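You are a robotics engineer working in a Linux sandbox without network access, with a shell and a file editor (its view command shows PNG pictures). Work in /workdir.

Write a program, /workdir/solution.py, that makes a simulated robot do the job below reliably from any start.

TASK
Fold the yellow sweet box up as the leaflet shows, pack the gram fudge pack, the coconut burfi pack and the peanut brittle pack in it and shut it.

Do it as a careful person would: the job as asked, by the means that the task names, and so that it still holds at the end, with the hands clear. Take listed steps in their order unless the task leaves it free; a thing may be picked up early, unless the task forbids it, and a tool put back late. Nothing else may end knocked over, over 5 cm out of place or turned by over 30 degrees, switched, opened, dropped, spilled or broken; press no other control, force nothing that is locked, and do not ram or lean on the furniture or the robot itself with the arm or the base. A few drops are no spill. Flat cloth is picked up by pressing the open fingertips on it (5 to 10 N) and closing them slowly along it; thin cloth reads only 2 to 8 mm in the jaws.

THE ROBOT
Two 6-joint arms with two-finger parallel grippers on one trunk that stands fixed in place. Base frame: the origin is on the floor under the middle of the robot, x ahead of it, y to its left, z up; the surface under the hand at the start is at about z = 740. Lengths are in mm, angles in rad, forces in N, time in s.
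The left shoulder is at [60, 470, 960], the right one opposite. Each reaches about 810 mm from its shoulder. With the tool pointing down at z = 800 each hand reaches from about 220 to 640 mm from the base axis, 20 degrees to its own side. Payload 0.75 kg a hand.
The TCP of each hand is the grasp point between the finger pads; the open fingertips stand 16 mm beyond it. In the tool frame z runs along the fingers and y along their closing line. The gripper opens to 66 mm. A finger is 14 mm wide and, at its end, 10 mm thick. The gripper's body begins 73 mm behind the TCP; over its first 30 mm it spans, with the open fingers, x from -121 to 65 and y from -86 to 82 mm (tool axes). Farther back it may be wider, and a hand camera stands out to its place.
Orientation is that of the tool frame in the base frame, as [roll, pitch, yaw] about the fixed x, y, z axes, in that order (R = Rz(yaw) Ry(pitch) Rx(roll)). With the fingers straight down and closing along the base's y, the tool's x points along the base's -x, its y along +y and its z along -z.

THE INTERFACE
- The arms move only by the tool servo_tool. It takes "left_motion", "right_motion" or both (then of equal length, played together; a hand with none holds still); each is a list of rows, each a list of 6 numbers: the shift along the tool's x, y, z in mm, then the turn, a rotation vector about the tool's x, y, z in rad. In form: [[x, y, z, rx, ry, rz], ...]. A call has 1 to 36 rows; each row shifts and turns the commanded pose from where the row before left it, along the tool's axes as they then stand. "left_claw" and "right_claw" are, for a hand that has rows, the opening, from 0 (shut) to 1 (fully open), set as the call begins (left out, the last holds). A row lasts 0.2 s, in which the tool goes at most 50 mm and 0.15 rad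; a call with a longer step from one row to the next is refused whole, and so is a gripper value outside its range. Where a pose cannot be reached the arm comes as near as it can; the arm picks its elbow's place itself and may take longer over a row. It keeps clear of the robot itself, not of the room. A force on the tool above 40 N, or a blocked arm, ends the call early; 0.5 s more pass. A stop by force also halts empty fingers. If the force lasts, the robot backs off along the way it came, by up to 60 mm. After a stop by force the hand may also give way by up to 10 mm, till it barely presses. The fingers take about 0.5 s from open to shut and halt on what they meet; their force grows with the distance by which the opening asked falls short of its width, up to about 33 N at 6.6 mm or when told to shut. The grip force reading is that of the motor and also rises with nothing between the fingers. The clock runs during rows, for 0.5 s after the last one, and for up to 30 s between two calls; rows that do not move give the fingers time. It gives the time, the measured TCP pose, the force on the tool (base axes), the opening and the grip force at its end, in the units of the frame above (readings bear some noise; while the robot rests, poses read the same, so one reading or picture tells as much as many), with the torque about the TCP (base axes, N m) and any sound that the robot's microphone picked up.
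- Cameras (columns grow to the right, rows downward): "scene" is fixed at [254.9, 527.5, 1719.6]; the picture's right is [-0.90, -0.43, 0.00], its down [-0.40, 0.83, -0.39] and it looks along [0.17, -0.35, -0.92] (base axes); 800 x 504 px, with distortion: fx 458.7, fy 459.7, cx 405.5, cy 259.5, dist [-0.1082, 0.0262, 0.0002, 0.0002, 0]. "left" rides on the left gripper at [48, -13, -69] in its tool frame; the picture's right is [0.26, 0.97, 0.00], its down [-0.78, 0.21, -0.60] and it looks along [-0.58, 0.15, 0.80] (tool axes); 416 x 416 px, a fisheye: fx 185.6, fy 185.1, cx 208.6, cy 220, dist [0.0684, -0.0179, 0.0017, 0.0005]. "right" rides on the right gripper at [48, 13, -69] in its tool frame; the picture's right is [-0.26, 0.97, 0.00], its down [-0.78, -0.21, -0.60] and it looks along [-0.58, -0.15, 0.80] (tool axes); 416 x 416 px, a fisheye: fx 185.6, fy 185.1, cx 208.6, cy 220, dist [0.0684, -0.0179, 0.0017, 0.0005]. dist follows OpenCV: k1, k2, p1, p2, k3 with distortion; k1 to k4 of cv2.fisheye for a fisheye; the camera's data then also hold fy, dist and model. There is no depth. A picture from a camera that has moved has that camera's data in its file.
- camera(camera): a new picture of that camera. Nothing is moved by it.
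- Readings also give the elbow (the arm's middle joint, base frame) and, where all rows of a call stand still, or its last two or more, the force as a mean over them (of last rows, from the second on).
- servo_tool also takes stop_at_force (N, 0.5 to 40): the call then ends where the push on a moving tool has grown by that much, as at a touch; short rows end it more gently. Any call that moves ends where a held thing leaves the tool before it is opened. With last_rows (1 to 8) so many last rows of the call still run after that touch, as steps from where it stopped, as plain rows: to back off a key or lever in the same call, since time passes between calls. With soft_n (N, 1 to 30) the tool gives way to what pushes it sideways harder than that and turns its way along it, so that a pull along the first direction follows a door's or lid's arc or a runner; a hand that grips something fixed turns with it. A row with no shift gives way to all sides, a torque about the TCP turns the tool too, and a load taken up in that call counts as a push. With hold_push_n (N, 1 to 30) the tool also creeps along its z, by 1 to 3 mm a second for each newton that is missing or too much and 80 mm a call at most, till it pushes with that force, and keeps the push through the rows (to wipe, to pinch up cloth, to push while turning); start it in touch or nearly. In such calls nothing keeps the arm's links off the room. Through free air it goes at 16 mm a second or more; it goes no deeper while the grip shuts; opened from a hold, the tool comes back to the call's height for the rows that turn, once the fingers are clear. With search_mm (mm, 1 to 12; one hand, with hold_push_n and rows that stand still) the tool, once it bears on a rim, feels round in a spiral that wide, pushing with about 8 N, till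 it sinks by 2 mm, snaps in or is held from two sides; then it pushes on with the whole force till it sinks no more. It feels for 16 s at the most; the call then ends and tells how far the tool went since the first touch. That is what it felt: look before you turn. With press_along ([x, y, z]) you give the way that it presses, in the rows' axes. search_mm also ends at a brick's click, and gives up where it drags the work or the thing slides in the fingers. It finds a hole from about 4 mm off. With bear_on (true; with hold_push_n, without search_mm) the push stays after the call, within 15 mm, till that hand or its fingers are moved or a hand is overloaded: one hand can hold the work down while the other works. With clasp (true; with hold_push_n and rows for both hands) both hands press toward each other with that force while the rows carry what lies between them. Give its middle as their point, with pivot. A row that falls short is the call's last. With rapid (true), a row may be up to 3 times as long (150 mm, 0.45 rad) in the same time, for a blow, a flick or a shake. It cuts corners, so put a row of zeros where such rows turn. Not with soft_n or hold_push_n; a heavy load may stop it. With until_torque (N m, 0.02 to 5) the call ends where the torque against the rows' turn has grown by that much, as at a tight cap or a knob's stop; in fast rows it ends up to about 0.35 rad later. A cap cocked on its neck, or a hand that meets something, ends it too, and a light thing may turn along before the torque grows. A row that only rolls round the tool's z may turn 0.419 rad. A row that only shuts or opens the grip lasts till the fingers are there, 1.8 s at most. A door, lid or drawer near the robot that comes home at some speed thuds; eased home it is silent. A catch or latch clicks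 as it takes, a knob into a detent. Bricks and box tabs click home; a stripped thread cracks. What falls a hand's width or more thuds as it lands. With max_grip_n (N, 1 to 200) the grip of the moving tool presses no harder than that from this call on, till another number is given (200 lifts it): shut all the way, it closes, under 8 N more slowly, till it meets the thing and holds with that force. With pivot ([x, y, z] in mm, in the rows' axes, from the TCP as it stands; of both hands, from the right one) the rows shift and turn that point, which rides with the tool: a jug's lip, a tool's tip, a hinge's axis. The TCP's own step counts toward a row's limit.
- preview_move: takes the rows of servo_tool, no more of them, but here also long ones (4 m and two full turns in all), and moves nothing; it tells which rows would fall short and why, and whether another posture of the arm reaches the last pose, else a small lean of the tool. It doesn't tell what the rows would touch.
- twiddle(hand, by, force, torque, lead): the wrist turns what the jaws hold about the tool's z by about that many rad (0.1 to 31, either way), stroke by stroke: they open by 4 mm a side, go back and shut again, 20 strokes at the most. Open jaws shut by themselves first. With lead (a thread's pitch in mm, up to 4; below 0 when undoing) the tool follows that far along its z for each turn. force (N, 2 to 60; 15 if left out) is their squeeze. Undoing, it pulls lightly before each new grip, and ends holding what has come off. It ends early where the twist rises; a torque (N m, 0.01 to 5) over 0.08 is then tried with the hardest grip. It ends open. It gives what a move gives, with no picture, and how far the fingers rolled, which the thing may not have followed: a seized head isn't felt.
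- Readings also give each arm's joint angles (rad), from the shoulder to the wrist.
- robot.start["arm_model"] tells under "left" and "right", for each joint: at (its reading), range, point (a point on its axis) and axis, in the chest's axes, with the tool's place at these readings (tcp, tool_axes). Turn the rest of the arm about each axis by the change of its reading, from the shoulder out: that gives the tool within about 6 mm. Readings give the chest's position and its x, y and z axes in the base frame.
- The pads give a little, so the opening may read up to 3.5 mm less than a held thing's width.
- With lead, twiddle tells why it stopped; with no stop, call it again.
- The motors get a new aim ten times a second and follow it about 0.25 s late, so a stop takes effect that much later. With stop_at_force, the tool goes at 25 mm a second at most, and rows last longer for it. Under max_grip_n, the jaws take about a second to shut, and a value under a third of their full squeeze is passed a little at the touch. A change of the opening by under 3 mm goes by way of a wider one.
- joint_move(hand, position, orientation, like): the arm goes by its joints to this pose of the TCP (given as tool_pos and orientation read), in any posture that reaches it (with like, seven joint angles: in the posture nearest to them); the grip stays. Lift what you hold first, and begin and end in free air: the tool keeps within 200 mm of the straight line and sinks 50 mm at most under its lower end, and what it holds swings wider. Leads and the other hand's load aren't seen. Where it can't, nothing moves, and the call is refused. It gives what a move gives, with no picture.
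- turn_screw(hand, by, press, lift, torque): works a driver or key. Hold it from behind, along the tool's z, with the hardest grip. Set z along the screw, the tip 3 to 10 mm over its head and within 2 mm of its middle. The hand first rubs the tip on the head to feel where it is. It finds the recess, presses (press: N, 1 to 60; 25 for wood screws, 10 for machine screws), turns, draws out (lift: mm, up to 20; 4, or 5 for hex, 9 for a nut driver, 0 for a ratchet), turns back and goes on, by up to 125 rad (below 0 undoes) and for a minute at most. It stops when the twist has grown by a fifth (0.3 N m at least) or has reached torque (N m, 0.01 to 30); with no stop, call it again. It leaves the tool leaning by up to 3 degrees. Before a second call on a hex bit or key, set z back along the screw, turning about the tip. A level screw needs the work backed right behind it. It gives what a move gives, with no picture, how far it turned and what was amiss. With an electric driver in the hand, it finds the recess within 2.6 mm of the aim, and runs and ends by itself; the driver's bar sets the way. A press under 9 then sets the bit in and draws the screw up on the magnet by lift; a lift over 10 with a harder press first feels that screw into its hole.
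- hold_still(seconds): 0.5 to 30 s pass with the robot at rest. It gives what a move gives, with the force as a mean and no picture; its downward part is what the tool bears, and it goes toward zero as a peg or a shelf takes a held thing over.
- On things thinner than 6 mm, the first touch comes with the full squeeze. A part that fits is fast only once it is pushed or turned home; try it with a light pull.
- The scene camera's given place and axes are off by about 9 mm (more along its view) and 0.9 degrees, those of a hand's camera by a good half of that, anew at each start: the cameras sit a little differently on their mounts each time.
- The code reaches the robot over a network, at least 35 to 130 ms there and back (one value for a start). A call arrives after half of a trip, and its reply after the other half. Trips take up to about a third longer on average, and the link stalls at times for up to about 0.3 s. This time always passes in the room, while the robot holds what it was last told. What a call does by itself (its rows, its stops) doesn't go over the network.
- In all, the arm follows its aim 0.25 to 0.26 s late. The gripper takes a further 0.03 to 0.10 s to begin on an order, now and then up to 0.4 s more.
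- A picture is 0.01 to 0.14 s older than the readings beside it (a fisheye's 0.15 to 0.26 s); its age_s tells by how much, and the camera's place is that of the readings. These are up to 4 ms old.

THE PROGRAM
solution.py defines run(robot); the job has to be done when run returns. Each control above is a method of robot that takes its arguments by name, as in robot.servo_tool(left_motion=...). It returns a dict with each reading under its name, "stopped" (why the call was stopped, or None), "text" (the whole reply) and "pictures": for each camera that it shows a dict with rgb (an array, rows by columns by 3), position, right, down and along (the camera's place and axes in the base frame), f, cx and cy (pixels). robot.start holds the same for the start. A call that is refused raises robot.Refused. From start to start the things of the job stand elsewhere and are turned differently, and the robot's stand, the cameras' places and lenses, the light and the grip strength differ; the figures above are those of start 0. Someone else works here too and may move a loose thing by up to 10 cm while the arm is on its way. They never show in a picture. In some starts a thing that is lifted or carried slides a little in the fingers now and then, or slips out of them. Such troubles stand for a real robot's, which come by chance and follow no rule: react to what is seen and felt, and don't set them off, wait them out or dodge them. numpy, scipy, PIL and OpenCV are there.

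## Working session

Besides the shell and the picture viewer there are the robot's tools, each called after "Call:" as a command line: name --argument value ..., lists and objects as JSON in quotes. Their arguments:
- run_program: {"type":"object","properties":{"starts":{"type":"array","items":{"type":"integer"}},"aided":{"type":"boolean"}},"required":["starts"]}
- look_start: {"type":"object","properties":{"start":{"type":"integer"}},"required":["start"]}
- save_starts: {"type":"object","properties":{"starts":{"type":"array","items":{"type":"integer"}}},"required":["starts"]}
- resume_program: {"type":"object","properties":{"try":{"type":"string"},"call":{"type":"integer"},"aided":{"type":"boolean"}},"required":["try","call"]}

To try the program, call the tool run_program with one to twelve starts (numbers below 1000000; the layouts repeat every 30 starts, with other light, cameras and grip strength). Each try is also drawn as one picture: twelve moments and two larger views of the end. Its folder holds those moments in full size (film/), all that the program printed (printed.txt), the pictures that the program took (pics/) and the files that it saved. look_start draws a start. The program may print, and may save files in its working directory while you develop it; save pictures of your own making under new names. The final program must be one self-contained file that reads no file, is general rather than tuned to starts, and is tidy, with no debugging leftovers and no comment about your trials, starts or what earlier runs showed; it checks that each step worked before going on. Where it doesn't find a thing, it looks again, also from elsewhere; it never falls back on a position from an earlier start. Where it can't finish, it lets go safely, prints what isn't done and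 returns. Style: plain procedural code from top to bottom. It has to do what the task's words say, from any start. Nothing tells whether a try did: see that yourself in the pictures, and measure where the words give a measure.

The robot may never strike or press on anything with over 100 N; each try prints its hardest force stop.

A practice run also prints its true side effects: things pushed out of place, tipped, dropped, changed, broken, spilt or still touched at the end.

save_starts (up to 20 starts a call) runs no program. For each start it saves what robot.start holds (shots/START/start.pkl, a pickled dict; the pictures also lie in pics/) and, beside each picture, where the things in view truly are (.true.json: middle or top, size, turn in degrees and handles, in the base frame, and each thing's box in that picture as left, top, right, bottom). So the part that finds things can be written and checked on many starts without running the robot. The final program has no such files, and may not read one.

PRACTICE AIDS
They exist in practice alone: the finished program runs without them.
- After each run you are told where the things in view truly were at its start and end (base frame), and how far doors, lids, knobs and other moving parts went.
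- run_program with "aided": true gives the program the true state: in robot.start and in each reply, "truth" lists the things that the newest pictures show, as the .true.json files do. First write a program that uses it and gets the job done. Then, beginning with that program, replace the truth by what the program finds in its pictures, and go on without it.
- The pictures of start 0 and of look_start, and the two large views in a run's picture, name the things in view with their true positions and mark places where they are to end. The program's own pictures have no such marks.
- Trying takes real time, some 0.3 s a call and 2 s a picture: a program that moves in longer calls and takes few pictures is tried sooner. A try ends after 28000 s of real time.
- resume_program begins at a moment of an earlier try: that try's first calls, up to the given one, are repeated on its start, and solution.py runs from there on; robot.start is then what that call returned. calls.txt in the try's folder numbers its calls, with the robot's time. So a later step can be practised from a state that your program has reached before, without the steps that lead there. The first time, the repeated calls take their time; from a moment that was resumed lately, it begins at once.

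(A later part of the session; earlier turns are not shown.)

```bash
cd /workdir; cat src/c_survey.py src/d_box.py src/e_track.py
```

```text
# ---------------------------------------------------------------- looking round

PARK = {"left": (250, 640, 980), "right": (330, -200, 980)}


def downward(hand, position, tilt=0.0):
    """The tool pose at a position with the fingers down, tilted away from the shoulder."""
    heading = heading_from(hand, position)
    return pose(position, tool_axes(leaning(heading, tilt), leaning(heading + 90, 90)))


def heading_from(hand, point):
    return np.degrees(np.arctan2(*(np.asarray(point)[:2] - world["shoulder"][hand][:2])[::-1]))


def distance_from(hand, point):
    return np.linalg.norm(np.asarray(point)[:2] - world["shoulder"][hand][:2])


def park(hand):
    swing(hand, downward(hand, PARK[hand]), grip=OPENING)


def survey_poses(hand, count):
    """Poses that differ widely in every joint and from which the hand's camera sees the blank."""
    middle = apply(flat_pose(*world["place"]), (0, 40, 0))
    low, high = {"left": ((290, -150, 110), (500, 170, 190)), "right": ((280, -330, 120), (450, -60, 190))}[hand]
    random, options = np.random.default_rng(0), []
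    while len(options) < 150:
        position = random.uniform(low, high) + [0, middle[1], TABLE]
        along = leaning(random.uniform(0, 360), random.uniform(0, 40 if hand == "left" else 50))
        p = pose(position, tool_axes(along, leaning(random.uniform(0, 360), 90)))
        q = joints_for(hand, p)
        tool, _, wrist = arm_points(hand, q)
        camera = p @ world["mount"][hand]
        if (np.allclose(tool, p, atol=0.01) and np.all(q > JOINT_LOW + 0.1) and np.all(q < JOINT_HIGH - 0.1)
                and q[4] > 0.3 and abs(q[3]) < 1.1 and abs(q[5]) < 1.9 and 230 < wrist[0] < 580
                and apply(p, (-121, 0, -100))[0] < 570 and unit(middle - camera[:3, 3]) @ camera[:3, 2] > 0.85):
            options.append(q)
    options, chosen = np.array(options), [world["aim"][hand]]
    spread = options.std(0)
    for _ in range(count):
        distances = np.linalg.norm((options[:, None] - np.array(chosen)) / spread, axis=2).min(1)
        chosen.append(options[distances.argmax()])
    return [forward(hand, q) for q in sorted(chosen[1:], key=lambda q: q[5])]


def search_blank(pictures):
    """Finds the flat blank; where these pictures do not show it, looks from above with the left hand."""
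    for position in (None, (380, 330, 1080), (430, 200, 1080)):
        if position:
            swing("left", downward("left", position))
            pictures = [look("left"), look("scene")]
        *place, score = find_blank(pictures)
        if score > 0.6:
            return np.array(place)
    raise Trouble("the flat box was not found")


def survey():
    """Finds the blank, looks at it from many sides and so learns where hands and cameras truly are."""
    start = {name: prepare(picture, name) for name, picture in world["robot"].start["pictures"].items()}
    world["given"] = {h: inverse(read_pose(h)) @ given_camera(start[h]) for h in HANDS}
    world["given"]["scene"] = given_camera(start["scene"])
    world["mount"], fingers = dict(world["given"]), []
    for hand in HANDS:
        shift, edges = find_fingers(start[hand], world["given"][hand])
        world["mount"][hand] = pose(shift) @ world["given"][hand]
        fingers.append((start[hand], edges))
    for _ in range(3):
        swing("left", downward("left", (370, 380, 1070)))
        pictures = [look("left")]
        play({hand: swing_path(hand, downward(hand, PARK[hand])) for hand in HANDS})
        pictures.append(look("scene"))
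        world["place"] = search_blank(pictures)
        for hand, count in (("left", 8), ("right", 6)):
            for p in survey_poses(hand, count):
                swing(hand, p)
                pictures.append(look(hand))
            park(hand)
        if card_has_moved(pictures[1], look("scene")):
            continue
        fits = calibrate(pictures, fingers)
        if all(fits.count(hand) >= 4 for hand in HANDS):
            world["aim"] = {hand: true_joints(hand) for hand in HANDS}
            world.update(box=flat_pose(*world["place"]), fold=dict.fromkeys(CREASES, 0.0), locked=set(CREASES))
            return
    raise Trouble("the cameras could not be matched with the flat box")


def card_has_moved(before, after):
    """Whether the card has moved between two pictures of the scene camera."""
    votes = [top_view(p, card_votes(p["smooth"]), np.arange(100, 800, 3.0), np.arange(-100, 700, 3.0)) for p in (before, after)]
    return np.sum(cv2.erode(np.uint8(votes[0] * votes[1] < -0.9), np.ones((2, 2)))) > 60


# ---------------------------------------------------------------- the box as a chain of panels

def side_panels(side, s):
    corners = {
        "outer": [(97, -62.2), (169.5, -62.2), (169.5, 62.2), (97, 62.2)],
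        "top": [(169.5, -59), (175.3, -59), (175.3, 59), (169.5, 59)],
        "inner": [(175.3, -59), (245.7, -56), (245.7, 56), (175.3, 59)],
        "front ear": [(94.1, -131.7), (128, -129.5), (151.2, -114.5), (151.2, -66), (94.1, -63.5)],
        "back ear": [(94.1, 63.5), (151.2, 66), (151.2, 115), (128, 130), (94.1, 132)],
        "wing": [(87.5, 137), (98, 137), (110, 141.5), (126.5, 153.5), (151.9, 185), (151.9, 226), (87.5, 249)]}
    parents = {"outer": "floor", "top": side + " outer", "inner": side + " top", "front ear": "front",
               "back ear": "back", "wing": "lid"}
    return {side + " " + name: (parents[name], (s * points[0][0], 0), (s, 0), np.array(points)[::s] * [s, 1])
            for name, points in corners.items()}


# name: parent, a point of the crease, the way the flat panel points from it, corners on the flat blank
PANELS = {
    "floor": (None, (0, 0), (1, 0), np.array([(-97, -61), (97, -61), (97, 61), (-97, 61)])),
    "front": ("floor", (0, -61), (0, -1), np.array([(-94.1, -133.2), (94.1, -133.2), (94.1, -61), (-94.1, -61)])),
    "back": ("floor", (0, 61), (0, 1), np.array([(-94.1, 61), (94.1, 61), (94.1, 133.8), (-94.1, 133.8)])),
    "lid": ("back", (0, 133.8), (0, 1), np.array([(-87.5, 133.8), (87.5, 133.8), (87.5, 253.6), (-87.5, 253.6)])),
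    "tuck": ("lid", (0, 253.6), (0, 1), np.array([
        (-83.7, 253.6), (83.7, 253.6), (83.7, 300), (79.5, 310.5), (73.5, 316.5), (63, 321.2), (-63, 321.2),
        (-73.5, 316.5), (-79.5, 310.5), (-83.7, 300)])),
    **side_panels("left", -1), **side_panels("right", 1)}


NAMES = list(PANELS)
CREASES = NAMES[1:]
PARENTS = [NAMES.index(PANELS[name][0]) for name in CREASES]
QUARTER_TURNS = np.array([[turn_about(np.r_[point, CARD / 2], (out[1], -out[0], 0), a) for a in (90, -90)]
                          for _, point, out, _ in map(PANELS.get, CREASES)])


def panel_poses(box, angles):
    """For each panel, the pose that takes it from the flat blank to where it is."""
    angles, (plus, minus) = np.reshape(angles, (-1, 1, 1)), np.moveaxis(QUARTER_TURNS, 1, 0)
    turns = cosd(angles) * np.eye(4) + sind(angles) * (plus - minus) / 2 + (1 - cosd(angles)) * (plus + minus) / 2
    poses = [box]
    for parent, turn in zip(PARENTS, turns):
        poses.append(poses[parent] @ turn)
    return np.array(poses)


def crease(name, along=0.0, **folds):
    """A frame on a crease: x the way the unfolded panel points, z to its inner side.

    It lies at the blank's coordinate along; folds replace the angles last seen."""
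    parent, point, out, _ = PANELS[name]
    point, out = np.r_[point + along * np.abs(out[::-1]), CARD / 2], np.r_[out, 0.0]
    frame = pose(point, np.column_stack([out, np.cross(UP, out), UP]))
    return panel_poses(world["box"], [folds.get(n, world["fold"][n]) for n in CREASES])[NAMES.index(parent)] @ frame


def folded(frame, degrees):
    return frame @ pose(axes=rot_y(-np.radians(degrees)))


# ---------------------------------------------------------------- following the box in pictures

def describe_panels():
    """A map of the flat blank's panels, each panel's outline, and points along all cut edges and creases."""
    chart, outlines, edges = np.full((700, 700), -1, np.int16), [], []
    for i, name in enumerate(NAMES):
        corners = PANELS[name][3]
        cv2.fillPoly(chart, [np.round(corners[:, ::-1] + 350).astype(np.int32)], i)
        outlines.append(np.vstack([np.linspace(a, b, int(np.linalg.norm(b - a) / 20) + 1, endpoint=False)
                                   for a, b in zip(corners, np.roll(corners, -1, 0))]))
    for i, name in enumerate(NAMES):
        corners = PANELS[name][3]
        for point, tangent, out in zip(*edge_samples(np.vstack([corners, corners[:1]]), 5.0)):
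            beyond = chart[tuple(np.round(point + 2 * out + 350).astype(int)[:2])]
            if beyond < 0 or PANELS[NAMES[beyond]][0] != name:
                edges.append([*point[:2], CARD / 2, 1, *tangent, 0, i, beyond >= 0 and NAMES[beyond] == PANELS[name][0]])
    slots = [[x, s * y, CARD / 2, 1, 0, 1, 0, 0, 0, 0] for x in (-90.5, 90.5) for s in (-1, 1) for y in range(21, 43, 4)]
    edges = np.array(edges + slots)
    owners = np.concatenate([[i] * len(outline) for i, outline in enumerate(outlines)])
    rim = np.column_stack([np.vstack(outlines), np.tile([CARD / 2, 1], (len(owners), 1))])
    return chart, (rim, owners), edges[:, :4], edges[:, 4:8], edges[:, 8].astype(int), edges[:, 9] > 0


CHART, RIM, EDGE_POINT, EDGE_TANGENT, EDGE_PANEL, EDGE_IS_CREASE = describe_panels()


def state_poses(state):
    """The panels' poses for a state: the box's x, y and yaw, then the angle of each crease."""
    return panel_poses(flat_pose(*state[:3]), state[3:])


def placed(poses, points, owners):
    return np.einsum("nij,nj->ni", poses[owners, :3], points)


def in_sight(eye, poses, points):
    """Which points no panel hides from the eye."""
    axes, origins = poses[1:, :3, :3], poses[1:, None, :3, 3]
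    ends, start = (points - origins) @ axes, (eye - origins) @ axes
    share = (CARD / 2 - start[..., 2]) / (ends[..., 2] - start[..., 2] + 1e-9)
    hit = np.clip(start[..., :2] + share[..., None] * (ends - start)[..., :2] + 350.5, 0, 699).astype(int)
    on_panel = CHART[hit[..., 0], hit[..., 1]] == np.arange(1, len(poses))[:, None]
    return ~np.any(on_panel & (share > 0) & (share < 0.992), axis=0)


def edge_strength(yellow, shade):
    """How much seven samples, a pixel apart across a line, look like the card's border, cut edge or crease."""
    border = np.abs(yellow[2] - yellow[4]) / 0.45 * (np.abs(yellow[0] - yellow[6]) > 0.4)
    line = np.maximum((np.minimum(shade[1], shade[5]) - shade[3]) / 0.1, (np.minimum(yellow[1], yellow[5]) - yellow[3]) / 0.25)
    step = np.abs(shade[2] - shade[4]) / 0.20
    return np.maximum(border, np.maximum(line, step) * (np.minimum(yellow[0], yellow[6]) > 0.45))


def add_evidence(picture):
    """Adds to a picture where there is card, and how well each pixel fits an edge in each of eight directions."""
    votes = card_votes(picture["smooth"])
    hidden = cv2.dilate(cv2.erode((votes == 0).astype(np.uint8), np.ones((4, 4))), np.ones((10, 10))) > 0
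    picture.update(camera=camera_of(picture), votes=votes * ~hidden, hidden=hidden,
                   shade=np.log(picture["smooth"][..., 1] + 15), edges=[])
    grid = np.moveaxis(np.indices(votes.shape, np.float32)[::-1], 0, -1)
    for a in np.arange(8) * 22.5:
        normal = np.float32([cosd(a), sind(a)])
        kernel = cv2.warpAffine(np.outer([0, 1, 1, 1, 1, 1, 0], np.eye(7)[3]), cv2.getRotationMatrix2D((3, 3), -a, 1), (7, 7))
        scans = [[cv2.remap(smooth, grid + k * normal, None, cv2.INTER_LINEAR) for k in range(-3, 4)]
                 for smooth in (cv2.filter2D(picture[key], -1, kernel / kernel.sum()) for key in ("yellow", "shade"))]
        strength = cv2.GaussianBlur(cv2.dilate(np.minimum(edge_strength(*scans), 1), np.ones((2, 2))), (0, 0), 0.8)
        picture["edges"].append((strength - 0.35) * ~hidden)
    picture["edges"] = np.array(picture["edges"])
    return picture


def edges_in(picture, state, poses):
    """The edge points that the picture should show: their numbers, pixels and normals."""
    points, camera = placed(poses, EDGE_POINT, EDGE_PANEL), picture["camera"]
    pixels = project(picture, camera, points)
    inside = np.all((pixels > 4) & (pixels < np.array(picture["votes"].shape[::-1]) - 5), axis=1)
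    sharp = ~EDGE_IS_CREASE | (np.abs(state[EDGE_PANEL + 2]) > 15)
    chosen = np.flatnonzero(inside & sharp)
    chosen = chosen[in_sight(camera[:3, 3], poses, points[chosen])]
    along = project(picture, camera, points[chosen] + placed(poses, EDGE_TANGENT[chosen], EDGE_PANEL[chosen])) - pixels[chosen]
    return chosen, pixels[chosen], along[:, ::-1] * (1, -1) / (np.linalg.norm(along, axis=1, keepdims=True) + 1e-9)


def silhouette(picture, poses):
    mask = np.zeros(picture["votes"].shape, np.uint8)
    corners = np.round(16 * project(picture, picture["camera"], placed(poses, *RIM))).astype(np.int32)
    for i in range(len(NAMES)):
        cv2.fillPoly(mask, [corners[RIM[1] == i]], 1, shift=4)
    return mask


def likeness(pictures, state, with_edges=True):
    """How well a state explains the pictures."""
    poses, score = state_poses(state), 0.0
    for picture in pictures:
        mask = silhouette(picture, poses)
        score += cv2.mean(picture["votes"], mask)[0] * cv2.countNonZero(mask) / 15
        if with_edges:
            _, pixels, normals = edges_in(picture, state, poses)
            way = np.round(np.arctan2(normals[:, 1], normals[:, 0]) * 8 / np.pi).astype(int) % 8
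            x, y = np.round(pixels).astype(int).T
            once = np.unique((x // 3 * 1000 + y // 3) * 4 + way // 2, return_index=True)[1]
            score += picture["edges"][way[once], y[once], x[once]].sum()
    return score


def sharpen(pictures, state, expected, spread, reach):
    """Fits the state to the edges that lie within reach (pixels) of where it puts them."""
    poses, places, views = state_poses(state), np.arange(-reach, reach + 0.01, 0.5), []
    for picture in pictures:
        chosen, pixels, normals = edges_in(picture, state, poses)
        across = (np.arange(-3, 4)[:, None, None] + places)[..., None] * normals[:, None]
        scans = [np.mean([sample(picture[key], pixels[:, None] + across + k * normals[:, None, ::-1] * (1, -1))
                          for k in (-1.5, 0, 1.5)], 0) for key in ("yellow", "shade")]
        shift, height, good = peaks(edge_strength(*scans) * (1 - 0.3 * (places / reach) ** 2), places)
        pixels = pixels + normals * shift[:, None]
        good &= (height > 0.5) & (sample(picture["hidden"].astype(np.float32), pixels) == 0)
        views.append((picture, chosen[good], pixels[good], normals[good]))

    def misses(x):
        poses = state_poses(x)
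        return np.concatenate([edge_misses(p, p["camera"], placed(poses, EDGE_POINT[c], EDGE_PANEL[c]), *found)
                               for p, c, *found in views] + [(x - state) / 20, 2 * (x - expected) / spread])

    return least_squares(misses, state, loss="cauchy", f_scale=0.4 * reach, max_nfev=6).x


def track(pictures, box, folds, worked):
    """Finds the box's place and the angles of its creases, starting from what is expected.

    Worked holds the angles expected of the creases that have just been worked on."""
    before = np.r_[box[:2, 3], yaw_of(box), [folds[name] for name in CREASES]]
    expected = np.r_[before[:3], [worked.get(name, folds[name]) for name in CREASES]]
    spread = np.r_[[300, 300, 100], [0.5 if name in world["locked"] else 3 if "top" in name else 40 if name in worked else 8
                                     for name in CREASES]]
    units = dict(zip(CREASES, np.eye(len(before))[3:]))
    ways = [(units[name], name in worked) for name in CREASES if name not in world["locked"] and "top" not in name]
    ways += [(units[a] - units[b], True) for a, b in (("back", "lid"), ("left outer", "left inner"), ("right outer", "right inner"))
             if a in worked]

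    def score(state):
        sunk = max(0, TABLE - 3 - placed(state_poses(state), *RIM)[:, 2].min())
        return likeness(pictures, state) - 4 * np.log1p(((state - expected) / spread) ** 2).sum() - 5 * sunk

    def scan(state, way, span, step):
        return max((state + way * d for d in sorted(np.arange(-span, span + 0.1, step), key=abs)), key=score)

    starts = [climb(lambda s: likeness(pictures, s, False), s, (16, 5)) for s in (expected, before)[:1 + bool(worked)]]
    results = []
    for state in [expected] + [climb(score, s, (3, 1)) for s in starts]:
        for way, wide in sorted(ways, key=lambda w: not w[1]):
            state = scan(state, way, 60 if wide else 24, 3)
        results.append(sharpen(pictures, state, expected, spread, 3))
    state = max(results, key=score)
    for way, _ in ways:
        state = scan(state, way, 12, 2)
    for reach in (3, 2):
        state = sharpen(pictures, state, expected, spread, reach)
    return state


def agreement(pictures, state):
    """The share of the box, as modelled and as seen, on which model and pictures agree."""
    both = either = 1
    for picture in pictures:
        mask = silhouette(picture, state_poses(state)) > 0
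        near = cv2.dilate(np.uint8(mask), np.ones((41, 41))) > 0
        both += np.sum(mask & (picture["votes"] > 0))
        either += np.sum(mask & (picture["votes"] != 0) | near & (picture["votes"] > 0))
    return both / either if both > 3000 else 0.0


def search_box(pictures, state):
    """Looks for the box all round the place where it should have been."""
    shifts = np.stack(np.meshgrid(*[np.arange(-120, 121, 40)] * 2, np.arange(-180, 180, 20)), -1).reshape(-1, 3)
    states = sorted((np.r_[state[:3] + shift, state[3:]] for shift in shifts), key=lambda s: -likeness(pictures, s, False))
    states = [climb(lambda s: likeness(pictures, s, False), s, (16, 5)) for s in states[:6]]
    return flat_pose(*max(states, key=lambda s: likeness(pictures, s))[:3])


def facing():
    """1 while the box's lid is away from the robot, -1 when the box is turned round."""
    return 1.0 if world["box"][0, 1] > 0 else -1.0


def named(part):
    """A panel's full name; without a side, that on the side of the left hand."""
    return part if part in PANELS else ("left " if facing() > 0 else "right ") + part


def angle(part):
    return world["fold"][named(part)]


def viewpoint(x, y, z, inward, lidward):
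    """The left hand over a point of the box, given as if the box's left side faced it, and tilted by two angles."""
    yaw = np.clip(wrap(yaw_of(world["box"]) + 90 * (1 - facing())), -118, -62)
    frame = flat_pose(*np.clip(world["box"][:2, 3], (300, 150), (490, 440)), yaw)
    along = (np.tan(np.radians(inward)), facing() * np.tan(np.radians(lidward)), -1)
    return frame @ tool_at((x, facing() * y, z), tool_axes(along, (0, -1, 0)))


def stand_by():
    swing("left", viewpoint(-85, -75, 200, 0, 15), grip=OPENING)


def look_round(higher):
    """Pictures of the box from above and from its side."""
    flat = angle("back") < 30
    stand_by()
    pictures = []
    for p in (viewpoint(-70, 40 if flat else -75, 205 + higher, 8, 17), viewpoint(-205, 110 if flat else 20, 180 + higher, 33, 0)):
        swing("left", p, grip=OPENING)
        pictures.append(add_evidence(look("left")))
    stand_by()
    return pictures


def observe(**expected):
    """Looks at the box and notes its place and angles. Names the creases just worked on and their expected angles."""
    worked = {named(name.replace("_", " ")): a for name, a in expected.items()}
    world["locked"] -= set(worked)
    before = dict(world["fold"])
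    world["fold"].update(worked)
    for higher in (0, 40, 70):
        pictures, box = look_round(higher), world["box"]
        state = track(pictures, box, before, worked)
        if agreement(pictures, state) < 0.8:
            other = track(pictures, search_box(pictures, state), before, worked)
            state = max(state, other, key=lambda s: agreement(pictures, s))
        if agreement(pictures, state) > 0.6:
            world.update(box=flat_pose(*state[:3]), fold=dict(zip(CREASES, state[3:])))
            if agreement(pictures, state) > 0.75 and np.linalg.norm((world["box"] - box)[:2, 3]) < 60:
                return pictures
    raise Trouble("the box is no longer recognised")


# ---------------------------------------------------------------- finding the packs

PACKS = ("gram fudge", "coconut burfi", "peanut brittle")
PACK = np.array([95.0, 42.0, 18.0])
PACK_HEIGHT = TABLE + 12
CORNERS = np.array([(x, y, z) for z in (0.5, -0.5) for x, y in ((-0.5, -0.5), (0.5, -0.5), (0.5, 0.5), (-0.5, 0.5))])


def pack_colour(picture, name):
    """How much each pixel has the pack's colour (orange, pink or green), judged against the wood of the table."""
    def chroma(rgb):
        return np.log((rgb[..., ::2] + 10) / (rgb[..., 1:2] + 10))

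    table = top_view(picture, picture["smooth"], np.arange(280, 620, 8.0), np.arange(-220, 560, 8.0))
    wood = table[(table[..., 0] > 80) & (yellowness(table) < 0.3) & (table[..., 0] > 1.25 * table[..., 2])]
    if len(wood) < 50:
        return np.zeros_like(picture["bright"])
    red, blue = np.moveaxis(chroma(picture["smooth"]) - np.median(chroma(wood), 0), -1, 0)
    colour = {"gram fudge": np.minimum((red - 0.04) / 0.12, (-blue - 0.05) / 0.2) * (picture["yellow"] < 0.45),
              "coconut burfi": np.minimum((red + blue - 0.15) / 0.25, (blue - 0.1) / 0.1),
              "peanut brittle": np.minimum((-red - 0.27) / 0.15, (0.2 - blue) / 0.1)}[name]
    return cv2.morphologyEx(np.clip(colour, 0, 1) * (picture["bright"] > 45), cv2.MORPH_CLOSE, np.ones((3, 3)))


def find_pack(pictures, name, near=None):
    """Searches the table, or the part of it near a pose, for a pack. Returns its pose, or None."""
    colours = [pack_colour(picture, name) for picture in pictures]
    xs, ys = np.arange(180, 740, 3.0), np.arange(-330, 620, 3.0)
    if near is not None:
        xs, ys = near[:2, 3:] + np.arange(-150, 150, 3.0)
    view = sum(top_view(p, np.dstack([colour, np.float32((p["bright"] > 75) & (p["yellow"] < 0.45))]), xs, ys, PACK_HEIGHT + 5)
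               for p, colour in zip(pictures, colours))
    *place, score = match_shape(view[..., 0] / np.maximum(view[..., 1], 1.3), xs, ys, (CORNERS * PACK)[:4, :2], range(0, 180, 10))
    cameras = [camera_of(picture) for picture in pictures]

    def covered(state):
        total = 0.0
        for picture, camera, colour in zip(pictures, cameras, colours):
            hull = cv2.convexHull(np.float32(project(picture, camera, apply(flat_pose(*state, PACK_HEIGHT), CORNERS * PACK))))
            mask = cv2.fillConvexPoly(np.zeros(colour.shape, np.uint8), np.int32(16 * hull), 255, cv2.LINE_AA, 4)
            total += np.vdot(mask, colour)
        return total

    return flat_pose(*climb(covered, np.array(place), (4, 2, 1)), PACK_HEIGHT) if score > 0.2 else None


def find_packs(names):
    """Looks over the table, from one place after another, until these packs are found."""
    pictures = [look("scene")]
    for hand, positions in (("right", [(380, -150, 1000), (450, -260, 1000)]), ("left", [(340, 170, 1040), (330, 400, 1080)])):
        for position in positions:
            swing(hand, downward(hand, position, 18 * (hand == "right")), grip=OPENING)
            pictures.append(look(hand))
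        if hand == "right":
            park(hand)
        found = {name: find_pack(pictures, name) for name in names}
        if all(pack is not None for pack in found.values()):
            return found
    raise Trouble("a pack was not found")
```

```bash
cd /workdir; cat src/f_fold.py
```

```text
# ---------------------------------------------------------------- basic moves

def set_down(hand, p, grip, force, spot=(0, 0, TIP)):
    """Brings the fingertips down on a flat surface and leans on it."""
    swing(hand, raised(p @ pose((0, 0, -50)), 15), grip=grip)
    move(hand, raised(p, 6))
    settle(hand)
    move(hand, p, step=3)
    press(hand, -force * UP, spot)


def let_up(hand, distance=50):
    press(hand, (0, 0, 0))
    lifted = raised(aimed_pose(hand), 15)
    move(hand, lifted, lifted @ pose((0, 0, -distance)))


def pressing_pose(hand, point):
    """How a hand presses on a point: the left upright, the right slanting as far as its reach needs."""
    if hand == "left":
        return tool_at(point, tool_axes(-UP, (-1, 0, 0)))
    heading = heading_from(hand, point) + np.interp(point[0], (290, 360), (20, 0))
    tilt = np.interp(distance_from(hand, point), (630, 725), (28, 46))
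    return tool_at(point, tool_axes(leaning(heading, tilt), leaning(heading + 90, 90)), (7, 0, TIP))


def pin(hand, spot, force, grip=0.0):
    """Pins a spot of the flat card to the table."""
    tip = (7 * (hand == "right"), 0, TIP)
    set_down(hand, pressing_pose(hand, apply(world["box"], (*spot, CARD))), grip, force, tip)
    world["pinned"][hand] = np.r_[spot, apply(true_pose(hand), tip)[2] - TABLE]


def slide(hands, goal, force=6.0):
    """Slides the card under the pinning fingertips toward the goal."""
    def way(hand, boxes, lag=0):
        return [joints_for(hand, pressing_pose(hand, apply(box, world["pinned"][hand]) + lag)) for box in boxes]

    def touched(hand):
        return apply(true_pose(hand), world["spot"][hand])

    boxes = between(world["box"], goal, steps_between(world["box"], goal, 8.0, 0.03))
    for hand in hands:
        shift = apply(goal, world["pinned"][hand]) - touched(hand)
        press(hand, force * (0.2 * shift / max(np.linalg.norm(shift), 40) - UP))
    play({hand: way(hand, boxes) for hand in hands})
    lags = {hand: (apply(goal, world["pinned"][hand]) - touched(hand)) * (1, 1, 0) for hand in hands}
    play({hand: way(hand, [goal] * 4, lags[hand]) for hand in hands})
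    for hand in hands:
        world["push"][hand] = -force * UP
    play({hand: way(hand, [goal] * 3) for hand in hands})
    world["box"] = goal
    for hand in hands:
        let_up(hand, 120 if hand == "left" else 20)


def finger_on(name, along, bulk):
    """The pose of the shut fingers as a function of where their leading edge is, out from a crease and above it.

    The hand's bulky side points along the box's direction bulk."""
    frame = crease(name, along)
    axes = tool_axes(-UP, np.cross(UP, frame[:3, :3].T @ world["box"][:3, :3] @ bulk))
    leading = -axes[0] * (7, PAD, 0) + (0, 0, TIP)

    def finger(x, z, tilt=0.0):
        return frame @ tool_at((x, 0, z - CARD / 2), rot_y(np.radians(tilt)) @ axes, leading)

    return finger


def lift_edge(name, along, length, bulk, top, push=4.0):
    """Lifts a flat panel: the shut fingers push against its edge, which clings to them as they rise."""
    frame, finger = crease(name, along), finger_on(name, along, bulk)
    set_down("left", finger(length + 6, 0.3), 0, 2)
    press("left", -2 * UP - push * frame[:3, 0])
    move("left", finger(length - 2, 0.3), step=2)
    world["push"]["left"] = -push * frame[:3, 0]
    move("left", *[finger((length - 2) * cosd(a), (length - 2) * sind(a)) for a in range(2, top + 1, 2)])
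    return finger


def crease_up(name, along, length, bulk, top, push=4.0):
    """Lifts a flat panel far enough that it stays clear of the table."""
    finger = lift_edge(name, along, length, bulk, top, push)
    world["push"]["left"] = np.zeros(3)
    pause(3)
    move("left", finger(length + 15, length * sind(top)), step=10)
    move("left", raised(aimed_pose("left"), 90))


def wing_grasp(wall, lid, wing):
    frame = folded(crease("left wing", 174, back=wall, lid=lid), wing)
    return frame @ tool_at((32, 0, 0), tool_axes((-cosd(20), sind(20), 0), UP), (0, 0, 7))


def lift_wing():
    crease_up("left wing", 205, 64.4, (0, 1, 0), 42)
    observe(wing=30)


def lead_back_wall(stages):
    """Takes the left wing in the jaws and leads back wall, lid and wing through stages: their angles and a wait."""
    start = (angle("back"), angle("lid"), max(angle("wing"), 52 - 1.3 * angle("back")))
    aside = apply(world["box"], (-185, 20, 160))
    swing("left", pose(aside, wing_grasp(*start)[:3, :3]), grip=46)
    move("left", wing_grasp(*start) @ pose((0, 0, -75)), wing_grasp(*start) @ pose((0, 0, -50)))
    settle("left")
    move("left", wing_grasp(*start), step=8)
    set_grip("left", 0)
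    for *goal, wait in stages if gap("left") > 0.9 else ():
        count = int(np.abs(np.subtract(goal, start)).max() / 4) + 2
        move("left", *[wing_grasp(*turns) for turns in np.linspace(start, goal, count)[1:]])
        if wait:
            pause(wait)
        start = goal
    set_grip("left", 46)
    clear = aimed_pose("left") @ pose((0, 0, -75))
    move("left", clear, pose(aside, clear[:3, :3]))


def overfold_back_wall():
    """Folds the back wall well over and holds it there, so that it springs back to upright."""
    rising = [stage for stage in ((45, 0, 40, 0), (90, -10, 15, 0)) if stage[0] > angle("back") + 20]
    lead_back_wall(rising + [(140, -28, -28, 0), (155, -38, -38, 3), (161, -41, -41, 3), (167, -44, -42, 8),
                             (120, -15, -20, 0), (90, 8, 5, 0)])
    observe(back=89, lid=0, wing=-8, left_back_ear=-36, right_back_ear=-36)


def nudge_back_wall():
    lead_back_wall([(98, 0, angle("wing"), 2)])
    observe(back=88)


def behind_front_wall(a):
    """The pose in which the shut fingers hold the front wall at this angle from outside."""
    finger = finger_on("front", 60, (-1, 0, 0))
    if a < 90:
        return finger(72 * cosd(a), max(3, 72 * sind(a) - 16))
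    radius = np.interp(a, (90, 150), (56, 48))
    return finger(radius * cosd(a) + CARD / 2, radius * sind(a) + CARD, np.interp(a, (90, 150), (0, 12)))


def lift_front_wall():
    crease_up("front", 86, 72.2, (-1, 0, 0), 50, 3.0)
    observe(front=15)


def overfold_front_wall(peak=162):
    """Pushes the raised front wall well over and holds it there, so that it springs back to upright."""
    now = angle("front")
    start = pose(-15 * world["box"][:3, 1]) @ behind_front_wall(now)
    swing("left", raised(start, 70), grip=0)
    move("left", start)
    move("left", *map(behind_front_wall, np.linspace(now, peak, 20)), step=10)
    press("left", -4 * UP, (0, 0, TIP))
    pause(10)
    world["push"]["left"] = np.zeros(3)
    move("left", *map(behind_front_wall, np.linspace(peak, 65, 9)), raised(behind_front_wall(65), 80))
    observe(front=90, left_front_ear=-20, right_front_ear=-20)


def fold_in(part, peak=152):
    """Pushes an ear or a wing well over and holds it there.

    The push is low down, where it hardly tips the wall or the lid that bears it. The hand's place along the
    crease, its tilt and its heading go from a first to a last value."""
    name = named(part)
    first, last, reach = {"front ear": ((-77, 44, -5), (-81, 42, 12), 44), "back ear": ((86, 55, 3), (96, 48, 38), 48),
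                          "wing": ((196, 60, 0), (196, 62, 28), 48)}.get(part, ((200, 45, 90), (200, 45, 90), 48))

    def behind(a, away, radius=reach):
        along, tilt, heading = (np.interp(a, (45, 140), pair) for pair in zip(first, last))
        heading = 90 - facing() * (90 - heading)
        axes = tool_axes(leaning(heading, tilt), leaning(heading + 90, 90))
        return tool_at(apply(folded(crease(name, along), a), (radius, 0, -away)), world["box"][:3, :3] @ axes)

    now = min(angle(part), 80)
    start = behind(now, 26, 72)
    if part != name:
        swing("left", pose(apply(world["box"], (-220 * facing(), -40, 150)), start[:3, :3]), grip=0)
        move("left", start @ pose((0, 0, -70)))
    else:
        swing("left", start @ pose((0, 0, -70)), grip=0)
    move("left", start, behind(now, 24), step=12)
    move("left", *[behind(a, np.interp(a, (60, 120), (11, 7))) for a in np.linspace(now, peak, 20)], step=10)
    pause(10)
    way_back = [behind(a, 8, reach - 2) for a in (130, 110, 90, 70)]
    move("left", *way_back, way_back[-1] @ pose((0, 0, -110)))
    observe(**{name: 90})


def flap_point(outer, top, total, along_inner):
    """A point on the outside of the inner wall, in the frame of the side's crease."""
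    def ray(a):
        return np.array([cosd(a), 0, sind(a)])
    return 72.5 * ray(outer) + 5.8 * ray(outer + top) + along_inner * ray(total) + CARD / 2 * ray(total - 90)


def flap_angles():
    outer, top, inner = map(angle, ("outer", "top", "inner"))
    return outer, top, outer + top + inner


def lift_flap():
    crease_up(named("top"), -10, 76.2, (-facing(), 0, 0), 56)
    observe(outer=2, inner=30)


def curl_flap():
    """Pushes the lifted side flap up and over with the upright fingers."""
    finger = finger_on(named("outer"), -35, (-facing(), 0, 0))
    start = np.array(flap_angles())
    edge = flap_point(*start, 70.4)[::2]
    low = min(edge[1] - 5, 22)
    swing("left", finger(*edge + (15, 60)), grip=0)
    move("left", finger(*edge + (15, -low)))
    path = [flap_point(*a, 70.4)[::2] - (0, low) if a[2] < 90 else flap_point(*a, 70.4 - low)[::2]
            for a in [*np.linspace(start, (25, 8, 105), 10), *np.linspace((25, 8, 105), (82, 8, 152), 10)[1:]]]
    move("left", *[finger(*p) for p in path], step=10)
    pause(8)
    move("left", *[finger(*p) for p in path[:5:-2]], finger(*path[5] + (25, 40)))
    observe(outer=45, inner=37)


def nudge_front_wall():
    start = pose(-15 * world["box"][:3, 1]) @ behind_front_wall(min(angle("front"), 85))
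    swing("left", raised(start, 70), grip=0)
    move("left", start)
    settle("left")
    move("left", behind_front_wall(96), step=4)
    move("left", start, raised(start, 90))
    observe(front=90)


def side_tool(tilt):
    """The frame of the side's crease, and in it the axes of a hand that leans outward by tilt."""
    along, lean = (-32, 19) if facing() > 0 else (-12, 0)
    closing = np.array([cosd(tilt), 0, -sind(tilt)])
    axes = tool_axes(np.cross((0, 1, 0), closing) * cosd(lean) - (0, sind(lean), 0), closing)
    return crease(named("outer"), along), axes


def crease_wall_top():
    """The shut fingers push the side upright just above its upper creases and press the strip between them flat."""
    tip = (7 * (facing() > 0), -PAD, TIP)

    def finger(point, tilt):
        frame, axes = side_tool(tilt)
        return frame @ tool_at(point, axes, tip)

    inward = -side_tool(0)[0][:3, 0]
    way = [finger(flap_point(*state, 10), tilt)
           for *state, tilt in np.linspace((*flap_angles(), 38), (91, 8, 145, 12), 12)]
    swing("left", pose(-60 * inward + 70 * UP) @ way[0], grip=0)
    move("left", pose(-10 * inward) @ way[0])
    settle("left")
    move("left", *way, step=6)
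    for top, total, tilt, across, down in ((25, 170, 6, 3, 4), (45, 180, 0, 3, 8), (70, 180, 0, 3, 11)):
        press("left", across * inward - down * UP, tip)
        move("left", finger(flap_point(91, top, total, 10), tilt), step=3, turn=0.05)
    pause(4)
    press("left", (0, 0, 0))
    move("left", raised(aimed_pose("left"), 70))
    observe(outer=51, top=36, inner=38)


def roll_side():
    """One finger pushes the outer wall upright, the other the inner wall over, and the jaws shut on both."""
    def fork(point, tilt, width=OPENING):
        frame, axes = side_tool(tilt)
        return frame @ tool_at(point, axes, (0, width / 2, TIP))

    def on_outer(a, off=0.0):
        return np.array([58 * cosd(a) + off * sind(a), 0, 58 * sind(a) - off * cosd(a)])

    inward = -side_tool(0)[0][:3, 0]
    outer, top, total = flap_angles()
    tilt = next((t for t in range(46, 70, 2) if np.dot(
        on_outer(outer, 7) + OPENING * np.array([-cosd(t), 0, sind(t)]) - flap_point(outer, top, total, 0),
        (sind(total), 0, -cosd(total))) > 0), 70)
    start = fork(on_outer(outer, 7), tilt)
    swing("left", raised(start @ pose((0, 0, -70)), 40), grip=OPENING)
    move("left", start @ pose((0, 0, -60)))
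    settle("left")
    move("left", start, *[fork(on_outer(a, 1), t) for a, t in np.linspace((outer, tilt), (91, 46), 10)], step=8)
    press("left", inward, (0, 0, TIP))
    for total in range(190, 251, 12):
        touch = flap_point(90, np.interp(total, (190, 250), (55, 90)), total, np.interp(total, (190, 250), (24, 38)))
        tilt = 0.6 * (254 - total)
        width = (CARD / 2 - touch[0]) / cosd(tilt)
        move("left", fork(touch + width * np.array([cosd(tilt), 0, -sind(tilt)]), tilt, width), grip=width, step=6)
    world["push"]["left"] = np.zeros(3)
    move("left", fork((CARD / 2, 0, 38), -2, 14), grip=14, step=3)
    move("left", fork((CARD / 2, 0, 38), -2, 7), grip=0, wait=12, max_grip_n=10)
    for force, height in ((10, 37), (16, 34), (20, 27), (20, 18)):
        press("left", -force * UP)
        move("left", fork((CARD / 2, 0, height), -2, 7), step=3)
    press("left", (0, 0, 0))
    set_grip("left", 36, max_grip_n=200)
    move("left", aimed_pose("left") @ pose((0, 0, -100)))
    observe(outer=90, top=82, inner=98)


def seat_side(force):
    """Presses on the side wall's top, so that its tabs sit deep in their slots."""
    frame, axes = side_tool(-5)
    set_down("left", frame @ tool_at((-7, 0, 73.5), axes, (7 * (facing() > 0), 0, TIP)), 0, force)
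    let_up("left", 70)
    observe(top=90, inner=90)


def carry_box(goal, turn):
    """Takes the box by its front wall to a new place; it turns the way that is nearest to turn (degrees)."""
    here, lift = world["box"], 20
    turn += wrap(yaw_of(goal) - yaw_of(here) - turn)
    (x0, x1), (y0, y1) = np.array([here[:2, 3], goal[:2, 3]]).T
    boxes = [flat_pose(np.interp(t, (0, 0.3, 0.7, 1), (x0, max(x1, 365), max(x1, 365), x1)),
                       np.interp(t, (0, 0.1, 0.5, 1), (y0, y0 + lift, y0 + lift, y1)),
                       yaw_of(here) + t * turn, TABLE + lift) for t in np.linspace(0, 1, 31)]
    wall = inverse(here) @ folded(crease("front"), angle("front"))
    grasps = [wall @ tool_at((45, 0, 0), tool_axes((-1, 0, 0), (0, 0, s))) for s in (1, -1)]
    grasp = max(grasps, key=lambda g: room_in_joints("left", [box @ g for box in boxes]))
    swing("left", raised(here @ grasp, 110), grip=40)
    move("left", raised(here @ grasp, 45))
    settle("left")
    move("left", here @ grasp, step=10)
    set_grip("left", 0)
    if gap("left") > 0.9:
        if move("left", *[box @ grasp for box in boxes], goal @ grasp, step=12, carrying=True):
            settle("left")
        there = true_pose("left") @ inverse(grasp)
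        world["box"] = flat_pose(*there[:2, 3], yaw_of(there))
    set_grip("left", 40)
    move("left", raised(aimed_pose("left"), 110))
    observe()


def corner_hold(box):
    """The pose in which the right hand's open fingers lie across the front corner, one on each wall."""
    s = np.sign(box[0, 1])
    heading = 90 + 52 * s
    middle = (68 * s, -31 - 72.2 * cosd(angle("front")), 73)
    return box @ tool_at(middle, tool_axes(leaning(heading, 72), leaning(heading + 90, 90)), (7, 0, TIP - 12))


def hold_corner():
    """Leans the right hand on the corner; where that makes it slide and tip the box, it goes back by as much."""
    goal = corner_hold(world["box"])
    set_down("right", goal, OPENING, 14, (7, 0, TIP - 12))
    slip = (true_pose("right") - goal)[:3, 3] * (1, 1, 0)
    move("right", pose(-slip) @ goal, step=2)
```

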